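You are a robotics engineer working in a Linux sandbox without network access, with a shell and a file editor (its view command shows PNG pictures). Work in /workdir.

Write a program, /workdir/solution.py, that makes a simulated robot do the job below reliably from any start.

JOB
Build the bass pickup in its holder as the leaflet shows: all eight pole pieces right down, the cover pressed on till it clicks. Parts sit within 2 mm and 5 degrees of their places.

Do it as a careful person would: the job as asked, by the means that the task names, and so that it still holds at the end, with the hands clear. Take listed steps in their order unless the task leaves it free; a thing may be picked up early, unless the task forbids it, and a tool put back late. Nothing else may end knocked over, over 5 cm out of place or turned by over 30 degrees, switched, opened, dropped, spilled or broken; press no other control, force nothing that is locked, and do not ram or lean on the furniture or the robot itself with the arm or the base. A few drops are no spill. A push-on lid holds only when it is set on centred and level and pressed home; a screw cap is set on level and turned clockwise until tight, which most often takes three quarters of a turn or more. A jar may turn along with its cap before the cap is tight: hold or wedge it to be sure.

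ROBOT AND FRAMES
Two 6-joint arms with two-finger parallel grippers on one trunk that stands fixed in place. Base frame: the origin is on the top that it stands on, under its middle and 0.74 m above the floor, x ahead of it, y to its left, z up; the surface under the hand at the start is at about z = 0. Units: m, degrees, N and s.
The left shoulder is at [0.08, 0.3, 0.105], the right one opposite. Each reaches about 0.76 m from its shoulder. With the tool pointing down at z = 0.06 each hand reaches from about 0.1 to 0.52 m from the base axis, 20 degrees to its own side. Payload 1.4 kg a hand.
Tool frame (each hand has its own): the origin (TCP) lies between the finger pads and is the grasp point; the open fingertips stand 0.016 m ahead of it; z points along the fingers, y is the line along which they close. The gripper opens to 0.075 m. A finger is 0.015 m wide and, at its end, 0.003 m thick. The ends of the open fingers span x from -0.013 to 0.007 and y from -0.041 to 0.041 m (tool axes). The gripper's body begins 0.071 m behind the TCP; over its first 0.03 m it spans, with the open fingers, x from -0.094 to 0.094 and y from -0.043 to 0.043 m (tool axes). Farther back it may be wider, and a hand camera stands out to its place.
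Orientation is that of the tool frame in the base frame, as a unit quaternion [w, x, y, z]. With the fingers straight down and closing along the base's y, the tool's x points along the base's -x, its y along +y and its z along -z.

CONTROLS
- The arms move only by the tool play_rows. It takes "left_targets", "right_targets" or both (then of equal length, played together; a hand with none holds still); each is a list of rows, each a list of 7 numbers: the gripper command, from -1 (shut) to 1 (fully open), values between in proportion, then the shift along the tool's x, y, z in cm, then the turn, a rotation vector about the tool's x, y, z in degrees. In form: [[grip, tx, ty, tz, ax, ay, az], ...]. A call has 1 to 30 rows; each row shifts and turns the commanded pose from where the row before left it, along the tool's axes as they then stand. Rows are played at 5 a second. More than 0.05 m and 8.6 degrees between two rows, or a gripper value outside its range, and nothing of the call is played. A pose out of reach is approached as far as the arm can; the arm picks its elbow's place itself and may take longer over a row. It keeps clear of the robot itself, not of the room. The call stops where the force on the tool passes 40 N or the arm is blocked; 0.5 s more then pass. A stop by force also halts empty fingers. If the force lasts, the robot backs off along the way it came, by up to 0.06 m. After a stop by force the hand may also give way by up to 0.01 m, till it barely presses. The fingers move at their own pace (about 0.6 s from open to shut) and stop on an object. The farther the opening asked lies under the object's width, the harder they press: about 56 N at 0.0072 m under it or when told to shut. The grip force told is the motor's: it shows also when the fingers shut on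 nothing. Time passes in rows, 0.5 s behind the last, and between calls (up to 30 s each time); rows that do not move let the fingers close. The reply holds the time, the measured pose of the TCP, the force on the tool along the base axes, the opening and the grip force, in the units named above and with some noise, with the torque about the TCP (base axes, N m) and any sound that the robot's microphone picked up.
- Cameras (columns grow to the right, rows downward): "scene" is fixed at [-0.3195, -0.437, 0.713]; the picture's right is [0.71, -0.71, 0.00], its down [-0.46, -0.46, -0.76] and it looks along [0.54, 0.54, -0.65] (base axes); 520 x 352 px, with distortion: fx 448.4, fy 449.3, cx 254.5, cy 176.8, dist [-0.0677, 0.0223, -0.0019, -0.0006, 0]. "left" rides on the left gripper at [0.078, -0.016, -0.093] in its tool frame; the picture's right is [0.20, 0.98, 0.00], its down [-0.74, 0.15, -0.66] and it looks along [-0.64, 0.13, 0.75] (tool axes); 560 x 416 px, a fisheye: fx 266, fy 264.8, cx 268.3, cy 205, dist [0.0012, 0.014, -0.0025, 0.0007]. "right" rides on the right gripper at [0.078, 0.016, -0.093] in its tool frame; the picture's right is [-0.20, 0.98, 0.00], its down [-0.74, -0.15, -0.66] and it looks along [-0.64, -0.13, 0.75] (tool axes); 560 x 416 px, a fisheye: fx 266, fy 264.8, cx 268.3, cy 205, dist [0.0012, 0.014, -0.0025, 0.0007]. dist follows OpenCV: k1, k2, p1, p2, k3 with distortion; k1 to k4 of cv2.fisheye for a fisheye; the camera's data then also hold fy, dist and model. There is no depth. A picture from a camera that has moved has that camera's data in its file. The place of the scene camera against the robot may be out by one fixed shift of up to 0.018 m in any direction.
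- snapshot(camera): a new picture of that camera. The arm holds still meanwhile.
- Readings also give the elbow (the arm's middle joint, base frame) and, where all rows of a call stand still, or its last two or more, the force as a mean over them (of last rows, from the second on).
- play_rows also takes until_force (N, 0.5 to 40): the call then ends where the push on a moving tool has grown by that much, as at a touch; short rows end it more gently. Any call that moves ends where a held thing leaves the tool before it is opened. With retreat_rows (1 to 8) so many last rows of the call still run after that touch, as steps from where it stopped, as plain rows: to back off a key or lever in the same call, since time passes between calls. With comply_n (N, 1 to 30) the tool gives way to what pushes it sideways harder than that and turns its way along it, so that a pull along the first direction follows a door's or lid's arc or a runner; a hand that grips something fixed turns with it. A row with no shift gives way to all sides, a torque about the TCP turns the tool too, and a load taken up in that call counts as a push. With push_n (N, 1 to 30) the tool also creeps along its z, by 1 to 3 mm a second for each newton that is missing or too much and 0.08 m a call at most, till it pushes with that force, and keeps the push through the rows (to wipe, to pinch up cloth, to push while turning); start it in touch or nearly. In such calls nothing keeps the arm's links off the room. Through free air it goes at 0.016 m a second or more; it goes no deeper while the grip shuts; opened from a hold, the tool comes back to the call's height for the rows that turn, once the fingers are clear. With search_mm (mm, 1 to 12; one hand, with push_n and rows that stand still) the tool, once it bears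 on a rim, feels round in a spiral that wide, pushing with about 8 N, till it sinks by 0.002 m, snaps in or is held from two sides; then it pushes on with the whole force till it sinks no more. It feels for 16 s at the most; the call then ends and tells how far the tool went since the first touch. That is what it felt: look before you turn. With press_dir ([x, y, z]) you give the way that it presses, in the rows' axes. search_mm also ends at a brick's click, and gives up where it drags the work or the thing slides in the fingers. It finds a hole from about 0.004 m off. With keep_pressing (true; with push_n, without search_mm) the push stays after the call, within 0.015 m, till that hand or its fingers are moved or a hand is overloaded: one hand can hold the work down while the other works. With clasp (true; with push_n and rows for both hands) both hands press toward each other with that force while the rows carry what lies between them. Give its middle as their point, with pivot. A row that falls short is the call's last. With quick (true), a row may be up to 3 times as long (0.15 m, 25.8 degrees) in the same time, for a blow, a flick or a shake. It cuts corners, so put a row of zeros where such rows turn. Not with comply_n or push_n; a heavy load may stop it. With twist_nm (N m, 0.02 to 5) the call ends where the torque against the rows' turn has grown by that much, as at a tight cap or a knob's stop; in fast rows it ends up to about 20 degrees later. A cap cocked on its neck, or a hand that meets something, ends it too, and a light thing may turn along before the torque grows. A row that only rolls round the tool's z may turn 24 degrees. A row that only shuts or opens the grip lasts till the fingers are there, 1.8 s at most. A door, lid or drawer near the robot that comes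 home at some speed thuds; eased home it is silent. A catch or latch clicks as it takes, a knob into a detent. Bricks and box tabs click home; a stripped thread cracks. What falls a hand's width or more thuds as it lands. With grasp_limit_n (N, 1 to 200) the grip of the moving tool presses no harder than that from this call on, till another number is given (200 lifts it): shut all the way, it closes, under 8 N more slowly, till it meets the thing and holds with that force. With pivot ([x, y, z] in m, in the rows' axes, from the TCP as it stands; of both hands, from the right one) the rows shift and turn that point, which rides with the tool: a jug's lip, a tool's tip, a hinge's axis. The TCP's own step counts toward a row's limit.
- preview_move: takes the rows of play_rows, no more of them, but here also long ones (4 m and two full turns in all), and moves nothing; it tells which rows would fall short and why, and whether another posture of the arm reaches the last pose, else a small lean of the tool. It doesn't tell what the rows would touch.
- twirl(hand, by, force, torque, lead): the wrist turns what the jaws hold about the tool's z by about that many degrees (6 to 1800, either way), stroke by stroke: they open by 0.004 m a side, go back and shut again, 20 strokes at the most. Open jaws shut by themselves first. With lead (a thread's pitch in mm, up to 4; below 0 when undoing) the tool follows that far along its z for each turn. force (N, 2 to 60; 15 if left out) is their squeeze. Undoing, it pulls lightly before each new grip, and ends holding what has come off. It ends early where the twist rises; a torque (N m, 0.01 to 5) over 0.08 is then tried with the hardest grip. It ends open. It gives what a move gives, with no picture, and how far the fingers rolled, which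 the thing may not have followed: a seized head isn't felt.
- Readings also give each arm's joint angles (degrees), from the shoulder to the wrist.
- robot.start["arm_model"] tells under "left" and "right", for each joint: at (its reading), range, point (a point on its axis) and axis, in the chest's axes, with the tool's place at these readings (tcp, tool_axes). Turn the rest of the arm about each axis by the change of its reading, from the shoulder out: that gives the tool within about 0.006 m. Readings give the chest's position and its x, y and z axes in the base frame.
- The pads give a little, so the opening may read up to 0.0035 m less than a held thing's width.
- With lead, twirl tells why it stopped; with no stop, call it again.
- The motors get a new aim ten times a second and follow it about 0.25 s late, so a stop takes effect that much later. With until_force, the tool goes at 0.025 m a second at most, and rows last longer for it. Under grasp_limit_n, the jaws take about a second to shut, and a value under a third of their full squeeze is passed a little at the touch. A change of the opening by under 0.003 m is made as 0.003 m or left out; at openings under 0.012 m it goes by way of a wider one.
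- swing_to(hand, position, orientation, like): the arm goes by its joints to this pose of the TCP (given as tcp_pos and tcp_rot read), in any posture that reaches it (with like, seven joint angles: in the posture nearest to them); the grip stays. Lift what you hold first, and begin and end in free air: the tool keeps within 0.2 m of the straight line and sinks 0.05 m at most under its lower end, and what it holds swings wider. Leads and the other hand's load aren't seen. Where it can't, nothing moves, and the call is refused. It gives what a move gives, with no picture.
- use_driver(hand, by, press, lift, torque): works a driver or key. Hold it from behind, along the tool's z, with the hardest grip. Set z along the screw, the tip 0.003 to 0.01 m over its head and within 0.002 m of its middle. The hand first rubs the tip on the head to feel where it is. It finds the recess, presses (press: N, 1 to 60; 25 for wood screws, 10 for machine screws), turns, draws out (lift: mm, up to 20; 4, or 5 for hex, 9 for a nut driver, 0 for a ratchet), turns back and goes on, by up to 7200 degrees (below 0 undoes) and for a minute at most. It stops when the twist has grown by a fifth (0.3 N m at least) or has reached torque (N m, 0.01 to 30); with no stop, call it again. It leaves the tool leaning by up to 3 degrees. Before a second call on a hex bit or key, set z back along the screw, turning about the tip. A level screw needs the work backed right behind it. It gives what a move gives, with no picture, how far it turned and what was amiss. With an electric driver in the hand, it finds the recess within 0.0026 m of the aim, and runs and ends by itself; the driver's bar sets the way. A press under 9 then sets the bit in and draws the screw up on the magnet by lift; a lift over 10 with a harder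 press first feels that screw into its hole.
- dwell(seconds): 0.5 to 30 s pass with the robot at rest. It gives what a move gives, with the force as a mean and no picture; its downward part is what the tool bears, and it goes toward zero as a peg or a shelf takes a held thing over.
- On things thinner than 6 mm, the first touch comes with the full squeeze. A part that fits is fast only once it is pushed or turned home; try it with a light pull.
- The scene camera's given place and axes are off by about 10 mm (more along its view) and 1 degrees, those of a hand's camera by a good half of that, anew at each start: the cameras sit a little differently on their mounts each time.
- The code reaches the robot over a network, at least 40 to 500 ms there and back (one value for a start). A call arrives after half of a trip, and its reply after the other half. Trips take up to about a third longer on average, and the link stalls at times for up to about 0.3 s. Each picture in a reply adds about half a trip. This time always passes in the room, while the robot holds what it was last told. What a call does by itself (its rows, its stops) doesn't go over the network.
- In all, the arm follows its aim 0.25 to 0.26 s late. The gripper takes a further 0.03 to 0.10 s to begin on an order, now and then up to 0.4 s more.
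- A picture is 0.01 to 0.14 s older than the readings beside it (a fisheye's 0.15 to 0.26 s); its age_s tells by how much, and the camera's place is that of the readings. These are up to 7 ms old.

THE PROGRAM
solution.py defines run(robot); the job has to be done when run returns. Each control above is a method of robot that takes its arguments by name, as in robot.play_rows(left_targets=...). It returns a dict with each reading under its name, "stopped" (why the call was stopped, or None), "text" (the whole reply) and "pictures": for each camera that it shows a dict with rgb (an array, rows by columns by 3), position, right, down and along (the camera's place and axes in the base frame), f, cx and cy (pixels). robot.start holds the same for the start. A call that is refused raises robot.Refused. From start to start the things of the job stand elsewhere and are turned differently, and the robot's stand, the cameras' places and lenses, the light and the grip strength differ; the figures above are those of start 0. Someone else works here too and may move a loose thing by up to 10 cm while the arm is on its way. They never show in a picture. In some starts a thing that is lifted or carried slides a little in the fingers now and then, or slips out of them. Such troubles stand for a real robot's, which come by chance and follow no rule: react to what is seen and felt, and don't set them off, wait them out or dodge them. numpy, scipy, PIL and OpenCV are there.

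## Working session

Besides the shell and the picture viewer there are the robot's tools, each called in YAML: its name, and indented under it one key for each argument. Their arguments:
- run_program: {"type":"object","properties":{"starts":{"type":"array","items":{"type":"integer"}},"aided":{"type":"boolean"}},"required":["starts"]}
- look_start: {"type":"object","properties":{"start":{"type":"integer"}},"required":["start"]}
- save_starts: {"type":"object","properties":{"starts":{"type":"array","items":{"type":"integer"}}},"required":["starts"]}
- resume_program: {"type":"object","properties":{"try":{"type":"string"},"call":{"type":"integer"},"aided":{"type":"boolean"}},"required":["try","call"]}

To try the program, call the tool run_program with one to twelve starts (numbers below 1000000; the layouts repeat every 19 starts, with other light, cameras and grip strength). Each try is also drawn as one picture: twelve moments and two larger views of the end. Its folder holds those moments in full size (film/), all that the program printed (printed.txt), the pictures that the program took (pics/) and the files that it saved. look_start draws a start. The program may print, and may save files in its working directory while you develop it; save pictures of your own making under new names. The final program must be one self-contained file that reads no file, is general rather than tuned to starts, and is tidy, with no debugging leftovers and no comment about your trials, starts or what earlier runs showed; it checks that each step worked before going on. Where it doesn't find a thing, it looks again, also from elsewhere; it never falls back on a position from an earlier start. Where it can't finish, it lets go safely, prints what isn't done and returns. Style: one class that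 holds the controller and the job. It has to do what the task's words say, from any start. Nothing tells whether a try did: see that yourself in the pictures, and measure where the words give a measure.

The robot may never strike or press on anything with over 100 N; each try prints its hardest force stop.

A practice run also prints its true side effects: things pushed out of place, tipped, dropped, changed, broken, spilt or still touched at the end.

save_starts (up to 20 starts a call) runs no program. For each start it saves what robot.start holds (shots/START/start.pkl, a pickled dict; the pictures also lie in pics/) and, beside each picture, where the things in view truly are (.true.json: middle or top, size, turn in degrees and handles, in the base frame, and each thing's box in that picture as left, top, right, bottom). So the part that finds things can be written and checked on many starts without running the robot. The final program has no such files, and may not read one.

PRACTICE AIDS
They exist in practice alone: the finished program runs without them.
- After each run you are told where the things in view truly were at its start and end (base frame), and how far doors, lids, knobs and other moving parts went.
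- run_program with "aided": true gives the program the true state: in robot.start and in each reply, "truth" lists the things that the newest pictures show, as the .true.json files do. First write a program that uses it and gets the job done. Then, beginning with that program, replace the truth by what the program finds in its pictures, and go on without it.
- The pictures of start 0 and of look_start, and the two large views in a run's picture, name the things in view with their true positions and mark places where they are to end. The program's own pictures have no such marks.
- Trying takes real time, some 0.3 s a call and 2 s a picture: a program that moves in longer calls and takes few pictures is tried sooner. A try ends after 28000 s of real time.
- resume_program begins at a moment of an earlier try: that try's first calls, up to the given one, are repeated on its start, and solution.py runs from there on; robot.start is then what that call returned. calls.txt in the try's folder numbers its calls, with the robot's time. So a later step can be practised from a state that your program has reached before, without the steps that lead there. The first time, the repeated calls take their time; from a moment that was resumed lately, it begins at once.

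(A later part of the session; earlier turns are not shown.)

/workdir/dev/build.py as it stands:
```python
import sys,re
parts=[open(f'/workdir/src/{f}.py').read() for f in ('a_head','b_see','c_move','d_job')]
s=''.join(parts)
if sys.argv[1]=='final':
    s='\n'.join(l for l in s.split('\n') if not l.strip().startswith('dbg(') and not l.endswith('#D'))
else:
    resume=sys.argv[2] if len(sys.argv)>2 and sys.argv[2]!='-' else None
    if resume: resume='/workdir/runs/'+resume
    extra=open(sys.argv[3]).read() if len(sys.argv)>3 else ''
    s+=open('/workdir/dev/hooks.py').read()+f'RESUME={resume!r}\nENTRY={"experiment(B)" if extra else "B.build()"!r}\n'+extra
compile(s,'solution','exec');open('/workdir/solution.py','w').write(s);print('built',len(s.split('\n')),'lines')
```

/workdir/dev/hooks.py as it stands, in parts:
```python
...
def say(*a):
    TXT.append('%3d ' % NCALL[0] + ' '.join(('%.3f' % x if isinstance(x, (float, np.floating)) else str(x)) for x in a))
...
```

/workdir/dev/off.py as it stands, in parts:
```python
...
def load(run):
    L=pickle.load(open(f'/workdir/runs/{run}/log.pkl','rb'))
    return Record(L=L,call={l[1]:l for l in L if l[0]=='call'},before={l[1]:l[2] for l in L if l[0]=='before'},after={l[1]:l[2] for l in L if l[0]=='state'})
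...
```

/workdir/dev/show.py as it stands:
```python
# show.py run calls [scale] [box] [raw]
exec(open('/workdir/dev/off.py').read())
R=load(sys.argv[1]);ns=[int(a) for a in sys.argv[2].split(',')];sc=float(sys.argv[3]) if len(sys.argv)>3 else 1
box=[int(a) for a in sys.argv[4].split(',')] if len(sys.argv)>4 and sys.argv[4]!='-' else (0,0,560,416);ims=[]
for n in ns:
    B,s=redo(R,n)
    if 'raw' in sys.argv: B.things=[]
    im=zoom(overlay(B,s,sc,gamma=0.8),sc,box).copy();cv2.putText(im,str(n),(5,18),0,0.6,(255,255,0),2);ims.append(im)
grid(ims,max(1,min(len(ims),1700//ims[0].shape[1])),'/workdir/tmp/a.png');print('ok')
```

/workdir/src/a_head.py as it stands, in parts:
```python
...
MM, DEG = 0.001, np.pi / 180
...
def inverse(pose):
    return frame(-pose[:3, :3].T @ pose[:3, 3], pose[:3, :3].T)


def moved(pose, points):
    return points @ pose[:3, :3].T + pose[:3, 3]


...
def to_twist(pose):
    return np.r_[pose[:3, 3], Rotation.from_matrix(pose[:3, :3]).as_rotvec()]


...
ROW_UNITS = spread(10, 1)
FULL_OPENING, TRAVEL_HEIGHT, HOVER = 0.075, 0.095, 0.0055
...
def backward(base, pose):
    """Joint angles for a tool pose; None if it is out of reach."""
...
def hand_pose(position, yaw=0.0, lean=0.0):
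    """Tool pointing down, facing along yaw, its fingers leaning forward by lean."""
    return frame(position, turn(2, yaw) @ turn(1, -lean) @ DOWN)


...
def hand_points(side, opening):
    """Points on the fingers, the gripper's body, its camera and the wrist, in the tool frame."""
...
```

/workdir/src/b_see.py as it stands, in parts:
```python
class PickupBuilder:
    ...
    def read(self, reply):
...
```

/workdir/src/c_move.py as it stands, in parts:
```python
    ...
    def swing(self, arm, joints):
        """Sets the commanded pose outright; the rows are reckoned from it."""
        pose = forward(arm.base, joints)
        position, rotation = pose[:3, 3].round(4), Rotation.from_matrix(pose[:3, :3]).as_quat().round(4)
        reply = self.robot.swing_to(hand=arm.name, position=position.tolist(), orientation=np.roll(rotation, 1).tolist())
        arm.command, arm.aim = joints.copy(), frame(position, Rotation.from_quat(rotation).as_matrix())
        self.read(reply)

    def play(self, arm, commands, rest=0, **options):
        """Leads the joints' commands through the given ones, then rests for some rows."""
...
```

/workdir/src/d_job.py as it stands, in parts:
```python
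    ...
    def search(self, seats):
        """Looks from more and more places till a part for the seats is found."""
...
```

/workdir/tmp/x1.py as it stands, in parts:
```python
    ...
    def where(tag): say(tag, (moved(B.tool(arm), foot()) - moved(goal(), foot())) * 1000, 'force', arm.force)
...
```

View /workdir/tmp/a.png

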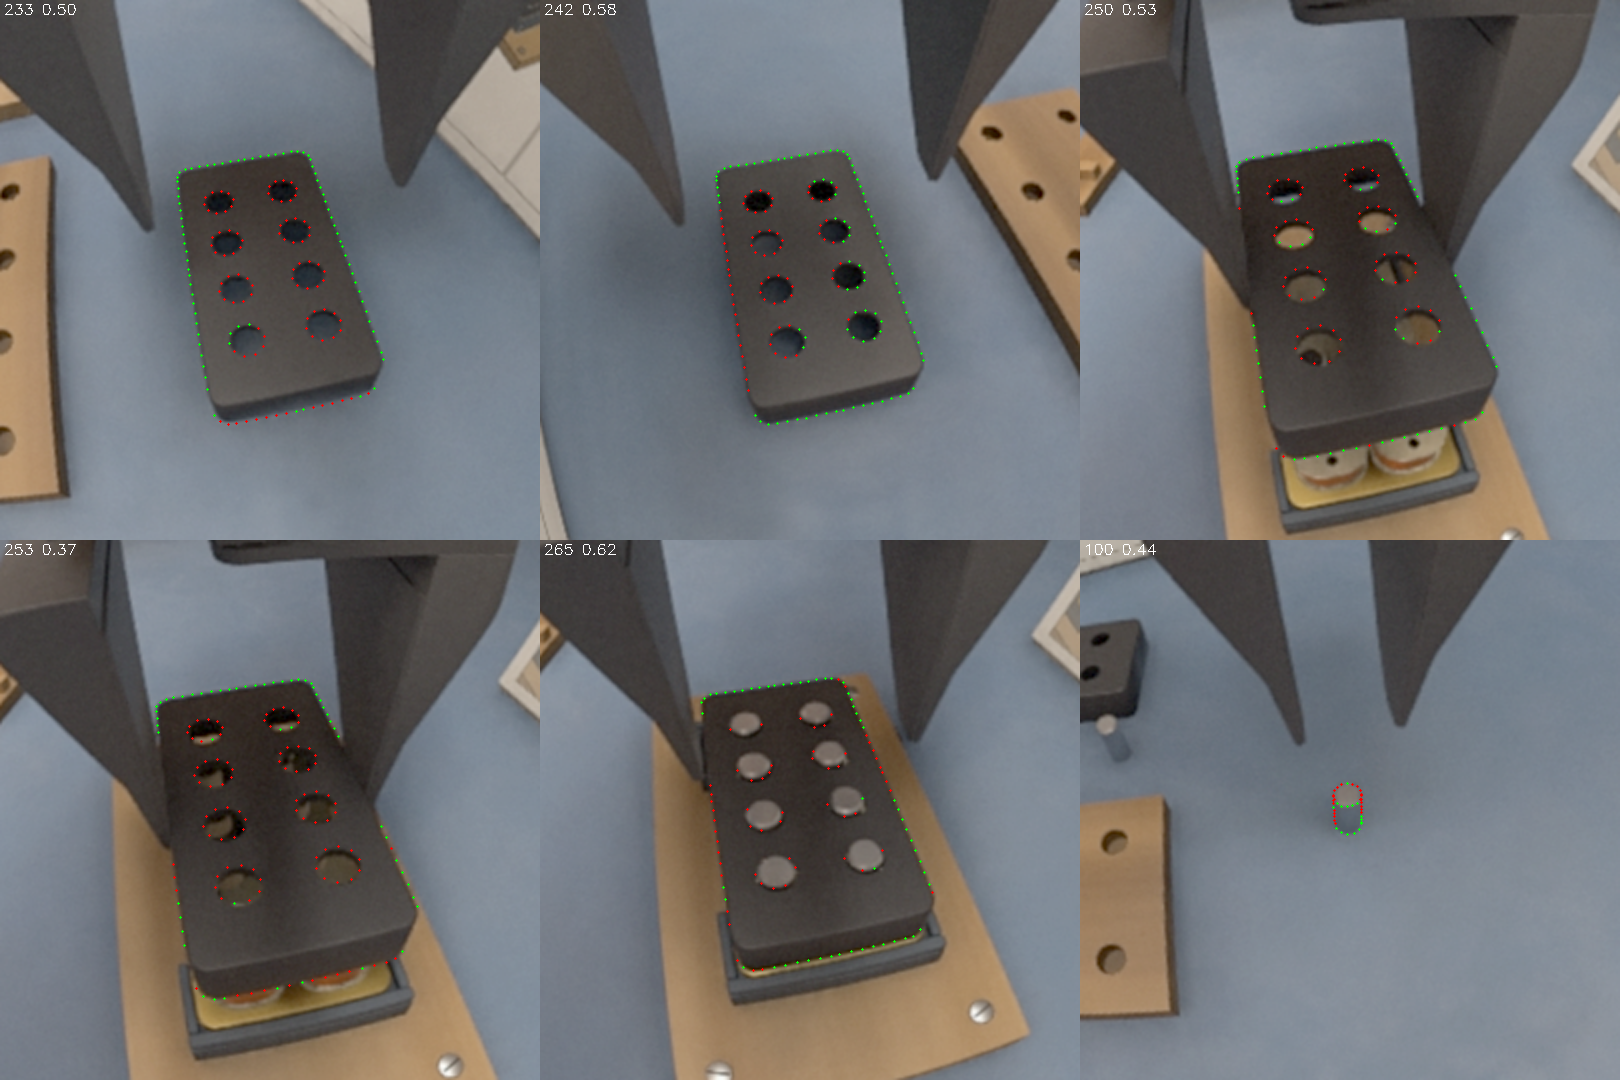

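```bash
cd /workdir; cat > tmp/e_prev.py <<'EOF'
def experiment(B):
    out=[]
    for arm in B.arms[::-1]:
      az=25*DEG*-arm.side
      u=np.array([np.cos(az),np.sin(az),0])
      B.swing(arm, backward(arm.base, hand_pose(arm.base+u*0.28, az)))
      arm.grip=2*0.025/FULL_OPENING-1
      B.play(arm,[],3)
      for z in (0.018,0.07,0.11) if arm.side<0 else (0.018,):
       for yaw in (0,-12,12,-30,30,-60,60,-95,95):
        for lean in (0,10,25,-16):
            def P(r): return hand_pose(arm.base*(1,1,0)+u*r+(0,0,z),az+yaw*DEG,lean*DEG)
            ps=[arm.aim,P(0.27),P(0.09)]
            rows=[[float(arm.grip),*(to_twist(inverse(a)@b)/ROW_UNITS).round(2).tolist()] for a,b in zip(ps,ps[1:])]
            try:
                r=B.robot.preview_move(**{arm.name+'_targets':rows}); t=r['text']
            except Exception as e: t='REFUSED '+str(e)
            say(arm.name,z,yaw,lean,t[:400].replace('\n',' | ')); out.append((arm.side,z,yaw,lean,t))
    pickle.dump(out,open('prev.pkl','wb'))
EOF
python3 dev/build.py dev - tmp/e_prev.py
```

```text
built 1596 lines
```

run_program:
  starts: [1]
  aided: true

```text
start 1: the program ran to its end; ended at 49 s after 148 calls; force stops 0; side effects: none; picture: runs/019_start1/film.png
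truly, at the start (base frame, m): pickup baseplate middle [0.191, 0.207, 0.023], turned -102.0 degrees; pickup coil middle [0.397, 0.042, 0.007], turned -100.0 degrees; pickup coil middle [0.392, 0.258, 0.007], turned -175.0 degrees; pole piece middle [0.245, -0.145, 0.015], turned -79.0 degrees; pole piece middle [0.387, -0.259, 0.011], turned 53.0 degrees; pole piece middle [0.274, -0.065, 0.015], turned -79.0 degrees; pole piece middle [0.281, -0.101, 0.015], turned -79.0 degrees; pole piece middle [0.288, -0.136, 0.015], turned -79.0 degrees; pole piece middle [0.275, -0.252, 0.011], turned -150.0 degrees; pickup cover middle [0.415, -0.157, 0.009], turned -92.0 degrees; leaflet middle [0.605, 0.152, 0.133], turned -92.0 degrees; pole block middle [0.263, -0.123, 0.006], turned -79.0 degrees; plate rest middle [0.191, 0.207, 0.009], turned -102.0 degrees
truly, at the end (base frame, m): pickup baseplate middle [0.191, 0.207, 0.023], turned -102.0 degrees; pickup coil middle [0.397, 0.042, 0.007], turned -100.0 degrees; pickup coil middle [0.392, 0.258, 0.007], turned -175.0 degrees; pole piece middle [0.22, 0.082, 0.011], turned -113.0 degrees; pole piece middle [0.245, -0.145, 0.015], turned -79.0 degrees; pole piece middle [0.387, -0.259, 0.011], turned 53.0 degrees; pole piece middle [0.274, -0.065, 0.015], turned -79.0 degrees; pole piece middle [0.281, -0.101, 0.015], turned -79.0 degrees; pole piece middle [0.288, -0.136, 0.015], turned -79.0 degrees; pole piece middle [0.275, -0.252, 0.011], turned -150.0 degrees; pickup cover middle [0.415, -0.157, 0.009], turned -92.0 degrees; pole block middle [0.263, -0.123, 0.006], turned -79.0 degrees; plate rest middle [0.191, 0.207, 0.009], turned -102.0 degrees; leaflet middle [0.605, 0.152, 0.133], turned -92.0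 degrees
```

```bash
cd /workdir; cat > tmp/prev3.py <<'EOF'
exec(open('dev/off.py').read())
import re
out=pickle.load(open('runs/019_start1/prev.pkl','rb'))
for side,z,yaw,lean,t in out:
    m=re.search(r"row 2 \(row 2: ([^;]*); short by ([\d.]+) m and ([\d.]+)",t)
    if not m: print(side,z,yaw,lean,t[:150]);continue
    base=np.array([0.06,0.3*side,0.105]);az=25*DEG*-side;u=np.array([np.cos(az),np.sin(az),0])
    r=0.09+float(m.group(2));P=hand_pose(base*(1,1,0)+u*r+(0,0,z),az+yaw*DEG,lean*DEG);q=backward(base,P)
    pts=hand_points(side,0.025);p=moved(P,pts)-base*(1,1,0);low=p[:,2]<0.15;g=np.where(low,np.hypot(p[:,0],p[:,1]),1);k=g.argmin()
    print(side,z,yaw,lean,m.group(1)[:28],'r %.3f'%r,m.group(3),(q/DEG).round(0),'near %.0f'%(g[k]*1000),'tool',pts[k]*1000,'z %.0f'%(p[k,2]*1000))
EOF
python3 tmp/prev3.py
```

```text
-1 0.018 0 0 the arm would meet the robot r 0.165 0.0 [ 25.  -9.  48. -39.  -0.   0.] near 71 tool [ 94.   0. -76.] z 94
-1 0.018 0 10 the arm would meet the robot r 0.187 0.0 [ 25. -14.  51. -47.  -0.  -0.] near 74 tool [  94.    0. -115.] z 115
-1 0.018 0 25 the arm would meet the robot r 0.203 0.0 [ 25. -26.  60. -59.   0.   0.] near 69 tool [  94.    0. -115.] z 82
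-1 0.018 0 -16 the arm would meet the robot r 0.133 0.0 [ 25.   1.  44. -29.  -0.   0.] near 64 tool [ 94.   0. -76.] z 117
-1 0.018 -12 0 the arm would meet the robot r 0.146 0.0 [ 22. -13.  51. -38.  -0.  -9.] near 57 tool [ 94.   0. -76.] z 94
-1 0.018 -12 10 the arm would meet the robot r 0.168 0.0 [ 24. -19.  54. -45.  -2. -11.] near 62 tool [  94.    0. -115.] z 115
-1 0.018 -12 25 the arm would meet the robot r 0.188 0.0 [ 27. -30.  62. -56.  -6. -13.] near 64 tool [  94.    0. -115.] z 82
-1 0.018 -12 -16 the arm would meet the robot r 0.117 0.0 [ 20.  -2.  48. -29.   2.  -7.] near 51 tool [ 94.   0. -76.] z 117
-1 0.018 12 0 the arm would meet the robot r 0.166 0.0 [ 28.  -8.  48. -39.  -0.   9.] near 68 tool [ 94.  32. -76.] z 94
-1 0.018 12 10 the arm would meet the robot r 0.186 0.0 [ 26. -14.  51. -47.   2.  11.] near 70 tool [  94.   32. -115.] z 115
-1 0.018 12 25 the arm would meet the robot r 0.202 0.0 [ 23. -26.  60. -59.   6.  13.] near 65 tool [  94.   32. -115.] z 82
-1 0.018 12 -16 the arm would meet the robot r 0.139 0.0 [ 30.   2.  43. -29.  -2.   7.] near 67 tool [ 94.  32. -76.] z 117
-1 0.018 -30 0 the arm would meet the robot r 0.108 0.0 [ 16. -24.  58. -34.  -0. -21.] near 54 tool [ 94.   0. -76.] z 94
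-1 0.018 -30 10 the arm would meet the robot r 0.119 0.0 [ 22. -33.  61. -37.  -4. -27.] near 60 tool [ 94.   0. -76.] z 77
-1 0.018 -30 25 the arm would meet the robot r 0.114 0.0 [ 35. -52.  68. -36. -16. -37.] near 38 tool [  20.  -44. -105.] z 105
-1 0.018 -30 -16 every row is in reach
-1 0.018 30 0 the arm would meet the robot r 0.158 0.0 [ 31. -11.  50. -39.  -0.  24.] near 64 tool [ 94.  32. -76.] z 94
-1 0.018 30 10 the arm would meet the robot r 0.169 0.0 [ 27. -19.  54. -44.   5.  27.] near 62 tool [  94.   32. -115.] z 115
-1 0.018 30 25 the arm would meet the robot r 0.172 0.0 [ 19. -32.  63. -51.  14.  33.] near 56 tool [  94.   32. -115.] z 82
-1 0.018 30 -16 the arm would meet the robot r 0.135 0.0 [ 37.   0.  45. -30.  -5.  18.] near 59 tool [ 94.  32. -76.] z 117
-1 0.018 -60 0 the arm would meet the robot r 0.103 0.0 [  8. -29.  61. -31.  -0. -43.] near 55 tool [ 20. -44. -69.] z 87
-1 0.018 -60 10 the arm would meet the robot r 0.113 0.0 [ 19. -35.  62. -33.  -8. -54.] near 57 tool [  20.  -44. -105.] z 118
-1 0.018 -60 25 the arm would meet the robot r 0.122 0.0 [ 39. -39.  64. -32. -24. -72.] near 62 tool [  20.  -44. -105.] z 105
-1 0.018 -60 -16 every row is in reach
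-1 0.018 60 0 the arm would meet the robot r 0.099 0.0 [ 42. -31.  61. -31.  -0.  43.] near 51 tool [ 20.  44. -69.] z 87
-1 0.018 60 10 the arm would meet the robot r 0.108 0.0 [ 31. -37.  63. -32.   8.  53.] near 52 tool [  20.   44. -105.] z 118
-1 0.018 60 25 the arm would meet the robot r 0.118 0.0 [ 11. -40.  65. -31.  24.  73.] near 58 tool [  20.   44. -105.] z 105
-1 0.018 60 -16 the arm would meet the robot r 0.098 0.0 [ 53. -13.  57. -30.  -8.  31.] near 53 tool [ 70.  32. -76.] z 110
-1 0.018 -95 0 the arm would meet the robot r 0.113 0.0 [  3. -33.  63. -29.  -0. -73.] near 69 tool [ -2.8 -44.  -69. ] z 87
-1 0.018 -95 10 the arm would meet the robot r 0.112 0.0 [ 18. -36.  62. -27. -10. -88.] near 68 tool [ -25.6  -44.  -105. ] z 126
-1 0.018 -95 25 the arm would meet the robot r 0.107 0.0 [  40.  -31.   61.  -21.  -23. -112.] near 63 tool [-48.4 -44.  -69. ] z 101
-1 0.018 -95 -16 the arm would meet the robot r 0.110 0.0 [-16. -22.  62. -30.  13. -53.] near 66 tool [  20.  -44. -105.] z 124
-1 0.018 95 0 the arm would meet the robot r 0.110 0.0 [ 47. -34.  63. -29.  -0.  73.] near 66 tool [ -2.8  44.  -69. ] z 87
-1 0.018 95 10 the arm would meet the robot r 0.109 0.0 [ 33. -37.  63. -26.  10.  87.] near 65 tool [ -25.6   44.  -105. ] z 126
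-1 0.018 95 25 the arm would meet the robot r 0.107 0.0 [ 10. -31.  61. -21.  23. 112.] near 63 tool [-48.4  44.  -69. ] z 101
-1 0.018 95 -16 the arm would meet the robot r 0.119 0.0 [ 63. -20.  61. -32. -13.  56.] near 75 tool [  20.   44. -105.] z 124
-1 0.07 0 0 the arm would meet the robot r 0.139 0.0 [ 25. -19.  43. -24.  -0.  -0.] near 45 tool [ 94.   0. -76.] z 146
-1 0.07 0 10 the arm would meet the robot r 0.165 0.0 [ 25. -23.  44. -31.   0.   0.] near 59 tool [ 94.   0. -76.] z 129
-1 0.07 0 25 the arm would meet the robot r 0.201 0.0 [ 25. -30.  50. -45.   0.   0.] near 67 tool [  94.    0. -115.] z 134
-1 0.07 0 -16 the arm would meet the robot r 0.107 0.0 [ 25. -10.  41. -15.  -0.   0.] near 97 tool [ 7.  12.5 16. ] z 57
-1 0.07 -12 0 the arm would meet the robot r 0.117 0.0 [ 22. -25.  46. -22.  -0.  -9.] near 32 tool [ 94.   0. -76.] z 146
-1 0.07 -12 10 the arm would meet the robot r 0.136 0.0 [ 24. -31.  48. -28.  -2. -11.] near 39 tool [ 94.   0. -76.] z 129
-1 0.07 -12 25 the arm would meet the robot r 0.175 0.0 [ 27. -37.  53. -40.  -6. -13.] near 52 tool [  94.    0. -115.] z 134
-1 0.07 -12 -16 every row is in reach
-1 0.07 12 0 the arm would meet the robot r 0.145 0.0 [ 28. -18.  42. -24.  -0.   9.] near 48 tool [ 94.  32. -76.] z 146
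-1 0.07 12 10 the arm would meet the robot r 0.168 0.0 [ 26. -22.  44. -32.   2.  11.] near 59 tool [ 94.  32. -76.] z 129
-1 0.07 12 25 the arm would meet the robot r 0.200 0.0 [ 23. -30.  50. -44.   6.  13.] near 63 tool [  94.   32. -115.] z 134
-1 0.07 12 -16 the arm would meet the robot r 0.110 0.0 [ 30.  -9.  41. -16.  -2.   6.] near 97 tool [ 7.   15.45 16.  ] z 57
-1 0.07 -30 0 every row is in reach
-1 0.07 -30 10 every row is in reach
-1 0.07 -30 25 the arm would meet the robot r 0.105 0.0 [ 36. -54.  57. -22. -16. -38.] near 44 tool [ 20. -44. -69.] z 124
-1 0.07 -30 -16 every row is in reach
-1 0.07 30 0 the arm would meet the robot r 0.131 0.0 [ 32. -22.  45. -23.  -0.  23.] near 39 tool [ 94.  32. -76.] z 146
-1 0.07 30 10 the arm would meet the robot r 0.149 0.0 [ 28. -27.  47. -28.   5.  27.] near 48 tool [ 94.  32. -76.] z 129
-1 0.07 30 25 the arm would meet the robot r 0.168 0.0 [ 19. -36.  52. -37.  14.  33.] near 53 tool [  94.   32. -115.] z 134
-1 0.07 30 -16 the arm would meet the robot r 0.104 0.0 [ 39. -12.  43. -15.  -4.  16.] near 87 tool [ 7.   15.45 16.  ] z 57
-1 0.07 -60 0 the arm would meet the robot r 0.099 0.0 [  8. -33.  51. -17.  -0. -43.] near 51 tool [ 20. -44. -69.] z 139
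-1 0.07 -60 10 the arm would meet the robot r 0.105 0.0 [ 19. -39.  52. -18.  -8. -53.] near 51 tool [ 20. -44. -69.] z 134
-1 0.07 -60 25 the arm would meet the robot r 0.113 0.0 [ 40. -43.  53. -17. -24. -74.] near 55 tool [ 20. -44. -69.] z 124
-1 0.07 -60 -16 every row is in reach
-1 0.07 60 0 the arm would meet the robot r 0.099 0.0 [ 42. -33.  51. -17.  -0.  43.] near 51 tool [ 20.  44. -69.] z 139
-1 0.07 60 10 the arm would meet the robot r 0.105 0.0 [ 31. -39.  52. -18.   8.  53.] near 51 tool [ 20.  44. -69.] z 134
-1 0.07 60 25 the arm would meet the robot r 0.115 0.0 [ 10. -42.  53. -18.  24.  73.] near 57 tool [ 20.  44. -69.] z 124
-1 0.07 60 -16 every row is in reach
-1 0.07 -95 0 the arm would meet the robot r 0.100 0.0 [  0. -39.  53. -14.  -0. -70.] near 56 tool [ -2.8 -44.  -69. ] z 139
-1 0.07 -95 10 the arm would meet the robot r 0.100 0.0 [ 17. -41.  52. -12. -10. -87.] near 56 tool [-25.6 -44.  -69. ] z 142
-1 0.07 -95 25 the arm would meet the robot r 0.097 0.0 [  42.  -36.   51.   -5.  -23. -114.] near 55 tool [-25.6 -44.  -69. ] z 143
-1 0.07 -95 -16 the arm would meet the robot r 0.099 0.0 [-19. -29.  53. -14.  12. -50.] near 55 tool [ 20. -44. -69.] z 142
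-1 0.07 95 0 the arm would meet the robot r 0.099 0.0 [ 50. -39.  53. -13.  -0.  70.] near 55 tool [ -2.8  44.  -69. ] z 139
-1 0.07 95 10 the arm would meet the robot r 0.100 0.0 [ 33. -41.  52. -12.  10.  87.] near 56 tool [-25.6  44.  -69. ] z 142
-1 0.07 95 25 the arm would meet the robot r 0.099 0.0 [  8. -36.  51.  -6.  23. 114.] near 57 tool [-25.6  44.  -69. ] z 143
-1 0.07 95 -16 the arm would meet the robot r 0.096 0.0 [ 70. -30.  53. -13. -12.  49.] near 52 tool [ 20.  44. -69.] z 142
-1 0.11 0 0 the arm would meet the robot r 0.100 0.0 [ 25. -29.  39. -11.  -0.   0.] near 94 tool [ 7.  12.5 16. ] z 94
-1 0.11 0 10 the arm would meet the robot r 0.115 0.0 [ 25. -35.  41. -16.   0.   0.] near 102 tool [  7.   12.5 -40. ] z 148
-1 0.11 0 25 the arm would meet the robot r 0.169 0.0 [ 25. -38.  44. -31.   0.   0.] near 52 tool [ 94.   0. -76.] z 139
-1 0.11 0 -16 every row is in reach
-1 0.11 -12 0 every row is in reach
-1 0.11 -12 10 every row is in reach
-1 0.11 -12 25 every row is in reach
-1 0.11 -12 -16 every row is in reach
-1 0.11 12 0 the arm would meet the robot r 0.101 0.0 [ 29. -29.  39. -11.  -0.   8.] near 92 tool [  7.    19.94 -10.  ] z 120
-1 0.11 12 10 the arm would meet the robot r 0.114 0.0 [ 26. -36.  42. -16.   2.  10.] near 98 tool [  7.    31.99 -40.  ] z 148
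-1 0.11 12 25 the arm would meet the robot r 0.169 0.0 [ 22. -38.  44. -31.   6.  13.] near 48 tool [ 94.  32. -76.] z 139
-1 0.11 12 -16 every row is in reach
-1 0.11 -30 0 every row is in reach
-1 0.11 -30 10 every row is in reach
-1 0.11 -30 25 every row is in reach
-1 0.11 -30 -16 every row is in reach
-1 0.11 30 0 every row is in reach
-1 0.11 30 10 every row is in reach
-1 0.11 30 25 the arm would meet the robot r 0.128 0.0 [ 16. -45.  46. -20.  15.  36.] near 33 tool [ 94.  32. -76.] z 139
-1 0.11 30 -16 every row is in reach
-1 0.11 -60 0 every row is in reach
-1 0.11 -60 10 every row is in reach
-1 0.11 -60 25 every row is in reach
-1 0.11 -60 -16 every row is in reach
-1 0.11 60 0 every row is in reach
-1 0.11 60 10 every row is in reach
-1 0.11 60 25 every row is in reach
-1 0.11 60 -16 every row is in reach
-1 0.11 -95 0 every row is in reach
-1 0.11 -95 10 joint 4 at its end (1 is at  r 0.095 0.0 [ 16. -41.  43.  -3. -10. -86.] near 65 tool [  0.8  -31.99 -40.  ] z 149
-1 0.11 -95 25 joint 4 at its end (1 is at  r 0.133 0.0 [  38.  -28.   38.   -3.  -24. -109.] near 103 tool [ -5.4  -31.99 -40.  ] z 149
-1 0.11 -95 -16 every row is in reach
-1 0.11 95 0 every row is in reach
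-1 0.11 95 10 joint 4 at its end (1 is at  r 0.094 0.0 [ 34. -41.  43.  -3.  10.  86.] near 64 tool [  0.8   31.99 -40.  ] z 149
-1 0.11 95 25 joint 4 at its end (1 is at  r 0.130 0.0 [ 12. -28.  39.  -2.  24. 110.] near 100 tool [ -5.4   31.99 -40.  ] z 149
-1 0.11 95 -16 every row is in reach
1 0.018 0 0 the arm would meet the robot r 0.163 0.0 [-25.  -9.  48. -39.  -0.  -0.] near 69 tool [ 94.   0. -76.] z 94
1 0.018 0 10 the arm would meet the robot r 0.187 0.0 [-25. -14.  51. -47.   0.   0.] near 74 tool [  94.    0. -115.] z 115
1 0.018 0 25 the arm would meet the robot r 0.201 0.0 [-25. -26.  60. -59.  -0.  -0.] near 67 tool [  94.    0. -115.] z 82
1 0.018 0 -16 the arm would meet the robot r 0.130 0.0 [-25.   1.  45. -29.  -0.  -0.] near 61 tool [ 94.   0. -76.] z 117
1 0.018 -12 0 the arm would meet the robot r 0.165 0.0 [-28.  -9.  48. -39.  -0.  -9.] near 67 tool [ 94. -32. -76.] z 94
1 0.018 -12 10 the arm would meet the robot r 0.185 0.0 [-26. -14.  51. -47.  -2. -11.] near 69 tool [  94.  -32. -115.] z 115
1 0.018 -12 25 the arm would meet the robot r 0.201 0.0 [-23. -26.  60. -58.  -6. -13.] near 64 tool [  94.  -32. -115.] z 82
1 0.018 -12 -16 the arm would meet the robot r 0.138 0.0 [-30.   2.  43. -29.   2.  -7.] near 66 tool [ 94. -32. -76.] z 117
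1 0.018 12 0 the arm would meet the robot r 0.142 0.0 [-22. -14.  52. -38.  -0.   9.] near 54 tool [ 94.   0. -76.] z 94
1 0.018 12 10 the arm would meet the robot r 0.164 0.0 [-24. -20.  55. -45.   2.  11.] near 59 tool [  94.    0. -115.] z 115
1 0.018 12 25 the arm would meet the robot r 0.184 0.0 [-27. -31.  62. -56.   6.  13.] near 60 tool [  94.    0. -115.] z 82
1 0.018 12 -16 the arm would meet the robot r 0.113 0.0 [-20.  -3.  48. -29.  -2.   6.] near 47 tool [ 94.   0. -76.] z 117
1 0.018 -30 0 the arm would meet the robot r 0.158 0.0 [-31. -11.  50. -39.  -0. -24.] near 64 tool [ 94. -32. -76.] z 94
1 0.018 -30 10 the arm would meet the robot r 0.170 0.0 [-27. -18.  54. -44.  -5. -27.] near 63 tool [  94.  -32. -115.] z 115
1 0.018 -30 25 the arm would meet the robot r 0.173 0.0 [-19. -32.  62. -51. -14. -33.] near 57 tool [  94.  -32. -115.] z 82
1 0.018 -30 -16 the arm would meet the robot r 0.136 0.0 [-37.   0.  45. -30.   5. -18.] near 60 tool [ 94. -32. -76.] z 117
1 0.018 30 0 the arm would meet the robot r 0.108 0.0 [-16. -24.  58. -34.  -0.  21.] near 54 tool [ 94.   0. -76.] z 94
1 0.018 30 10 the arm would meet the robot r 0.118 0.0 [-22. -33.  62. -37.   4.  26.] near 59 tool [ 94.   0. -76.] z 77
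1 0.018 30 25 the arm would meet the robot r 0.117 0.0 [-35. -51.  68. -37.  16.  37.] near 41 tool [  20.   44. -105.] z 105
1 0.018 30 -16 every row is in reach
1 0.018 -60 0 the arm would meet the robot r 0.098 0.0 [-43. -31.  62. -31.  -0. -42.] near 50 tool [ 20. -44. -69.] z 87
1 0.018 -60 10 the arm would meet the robot r 0.109 0.0 [-31. -37.  63. -32.  -8. -53.] near 53 tool [  20.  -44. -105.] z 118
1 0.018 -60 25 the arm would meet the robot r 0.117 0.0 [-10. -41.  65. -31. -24. -73.] near 57 tool [  20.  -44. -105.] z 105
1 0.018 -60 -16 the arm would meet the robot r 0.099 0.0 [-53. -13.  56. -30.   8. -31.] near 54 tool [ 70. -32. -76.] z 110
1 0.018 60 0 the arm would meet the robot r 0.103 0.0 [ -8. -29.  61. -31.  -0.  43.] near 55 tool [ 20.  44. -69.] z 87
1 0.018 60 10 the arm would meet the robot r 0.113 0.0 [-19. -35.  62. -33.   8.  54.] near 57 tool [  20.   44. -105.] z 118
1 0.018 60 25 the arm would meet the robot r 0.123 0.0 [-39. -39.  64. -33.  24.  72.] near 63 tool [  20.   44. -105.] z 105
1 0.018 60 -16 every row is in reach
1 0.018 -95 0 the arm would meet the robot r 0.110 0.0 [-47. -34.  63. -29.  -0. -73.] near 66 tool [ -2.8 -44.  -69. ] z 87
1 0.018 -95 10 the arm would meet the robot r 0.110 0.0 [-33. -37.  63. -26. -10. -87.] near 66 tool [ -25.6  -44.  -105. ] z 126
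1 0.018 -95 25 the arm would meet the robot r 0.109 0.0 [ -10.  -31.   61.  -21.  -23. -112.] near 65 tool [-48.4 -44.  -69. ] z 101
1 0.018 -95 -16 the arm would meet the robot r 0.120 0.0 [-63. -20.  61. -32.  13. -56.] near 76 tool [  20.  -44. -105.] z 124
1 0.018 95 0 the arm would meet the robot r 0.115 0.0 [ -3. -33.  62. -30.  -0.  73.] near 71 tool [ -2.8  44.  -69. ] z 87
1 0.018 95 10 the arm would meet the robot r 0.113 0.0 [-18. -36.  62. -27.  10.  88.] near 69 tool [ -25.6   44.  -105. ] z 126
1 0.018 95 25 the arm would meet the robot r 0.109 0.0 [-40. -31.  61. -21.  23. 112.] near 65 tool [-48.4  44.  -69. ] z 101
1 0.018 95 -16 the arm would meet the robot r 0.112 0.0 [ 15. -22.  62. -31. -13.  54.] near 68 tool [  20.   44. -105.] z 124
```

```bash
cd /workdir; grep -B1 " seated " runs/018_start2/log.txt runs/015_start1/log.txt | grep look | sed 's/\[T-E[^]]*\][^]]*\]//g' | cut -c1-220; python3 dev/show.py 018_start2 97,118,140,159,212,231 2.6 180,120,390,330 raw
```

```text
runs/018_start2/log.txt- 37    look left +pla:0.86/3  
runs/018_start2/log.txt- 59    look left +pla:0.83/2 +coi:0.83/2  
runs/018_start2/log.txt- 79    look left +pla:0.96/3 +coi:0.87/2 +coi:0.91/2  
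runs/018_start2/log.txt- 97    look left +pla:0.67/1 +coi:1.00/2 +coi:0.99/1 +pol:0.62/4  
runs/018_start2/log.txt-118    look right +pla:0.94/2 +coi:0.99/0 +coi:1.00/2 +pol:0.59/1 +pol:0.45/1  
runs/018_start2/log.txt-140    look right +pla:0.85/1 +coi:0.95/8 +coi:0.96/3 +pol:0.39/0 +pol:0.79/1 +pol:0.71/1  
runs/018_start2/log.txt-159    look right +pla:0.85/1 +coi:0.95/5 +coi:0.95/1 +pol:0.70/1 +pol:0.48/1 +pol:0.78/2 +pol:0.66/0  
runs/018_start2/log.txt-176    look right +pla:0.86/2 +coi:1.00/5 +coi:0.98/6 +pol:0.74/2 +pol:0.82/0 +pol:0.46/3 +pol:0.86/1 +pol:0.86/1  
runs/018_start2/log.txt-196    look right +pla:0.87/4 +coi:0.97/4 +coi:0.92/4 +pol:0.60/2 +pol:0.91/0 +pol:0.86/0 +pol:0.50/3 +pol:0.84/0 +pol:0.82/1  
runs/018_start2/log.txt-212    look right +pla:0.86/1 +coi:0.91/2 +coi:0.95/3 +pol:0.51/2 +pol:0.43/1 +pol:0.67/1 +pol:0.56/0 +pol:0.53/5 +pol:0.81/2 +pol:0.61/1  
runs/018_start2/log.txt-231    look right +pla:0.97/1 +coi:0.92/6 +coi:0.97/6 +pol:0.69/0 +pol:0.68/1 +pol:0.63/2 +pol:0.59/0 +pol:0.74/0 +pol:0.81/1 +pol:0.73/0 +pol:0.72/1  
runs/018_start2/log.txt-265    look right +cov:0.62/15 +pol:0.90/4 +pol:0.78/5 +pol:0.90/0 +pol:0.83/3 +pol:0.90/5 +pol:0.90/6 +pol:1.00/10 +pol:1.00/1  
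runs/015_start1/log.txt- 40    look left +pla:0.90/4  
runs/015_start1/log.txt- 61    look left +pla:0.69/2 +coi:0.90/4  
runs/015_start1/log.txt-143    look left +pla:0.98/4 +coi:0.95/1 +coi:0.82/0  
runs/015_start1/log.txt-167    look left +pla:0.84/2 +coi:1.00/1 +coi:1.00/10 +pol:0.54/5  
runs/015_start1/log.txt-190    look right +pla:0.90/2 +coi:1.00/1 +coi:1.00/3 +pol:0.67/1 +pol:0.71/0  
runs/015_start1/log.txt-208    look right +pla:0.84/2 +coi:0.91/2 +coi:0.94/1 +pol:0.91/0 +pol:0.77/1  
runs/015_start1/log.txt-228    look right +pla:0.86/1 +coi:0.94/0 +coi:0.94/2 +pol:0.95/0 +pol:0.92/0 +pol:0.67/1 +pol:0.57/3  
runs/015_start1/log.txt-246    look right +pla:0.78/5 +coi:0.97/9 +coi:0.99/9 +pol:0.82/1 +pol:0.93/1 +pol:0.70/3 +pol:0.82/1 pol:0.57/16 pol:0.39/12 +pol:0.58/1  
runs/015_start1/log.txt-263    look left +pla:0.77/9 +coi:0.95/13 +coi:1.00/7 +pol:0.95/0 +pol:0.91/0 +pol:0.85/2 +pol:0.95/0 +pol:0.77/2 +pol:0.53/2  
runs/015_start1/log.txt-282    look left +pla:0.91/2 +coi:0.93/6 +coi:0.99/9 +pol:0.82/1 +pol:0.92/1 +pol:0.77/3 +pol:0.83/1 +pol:0.79/1 +pol:0.91/0 +pol:0.98/1  
ok
```

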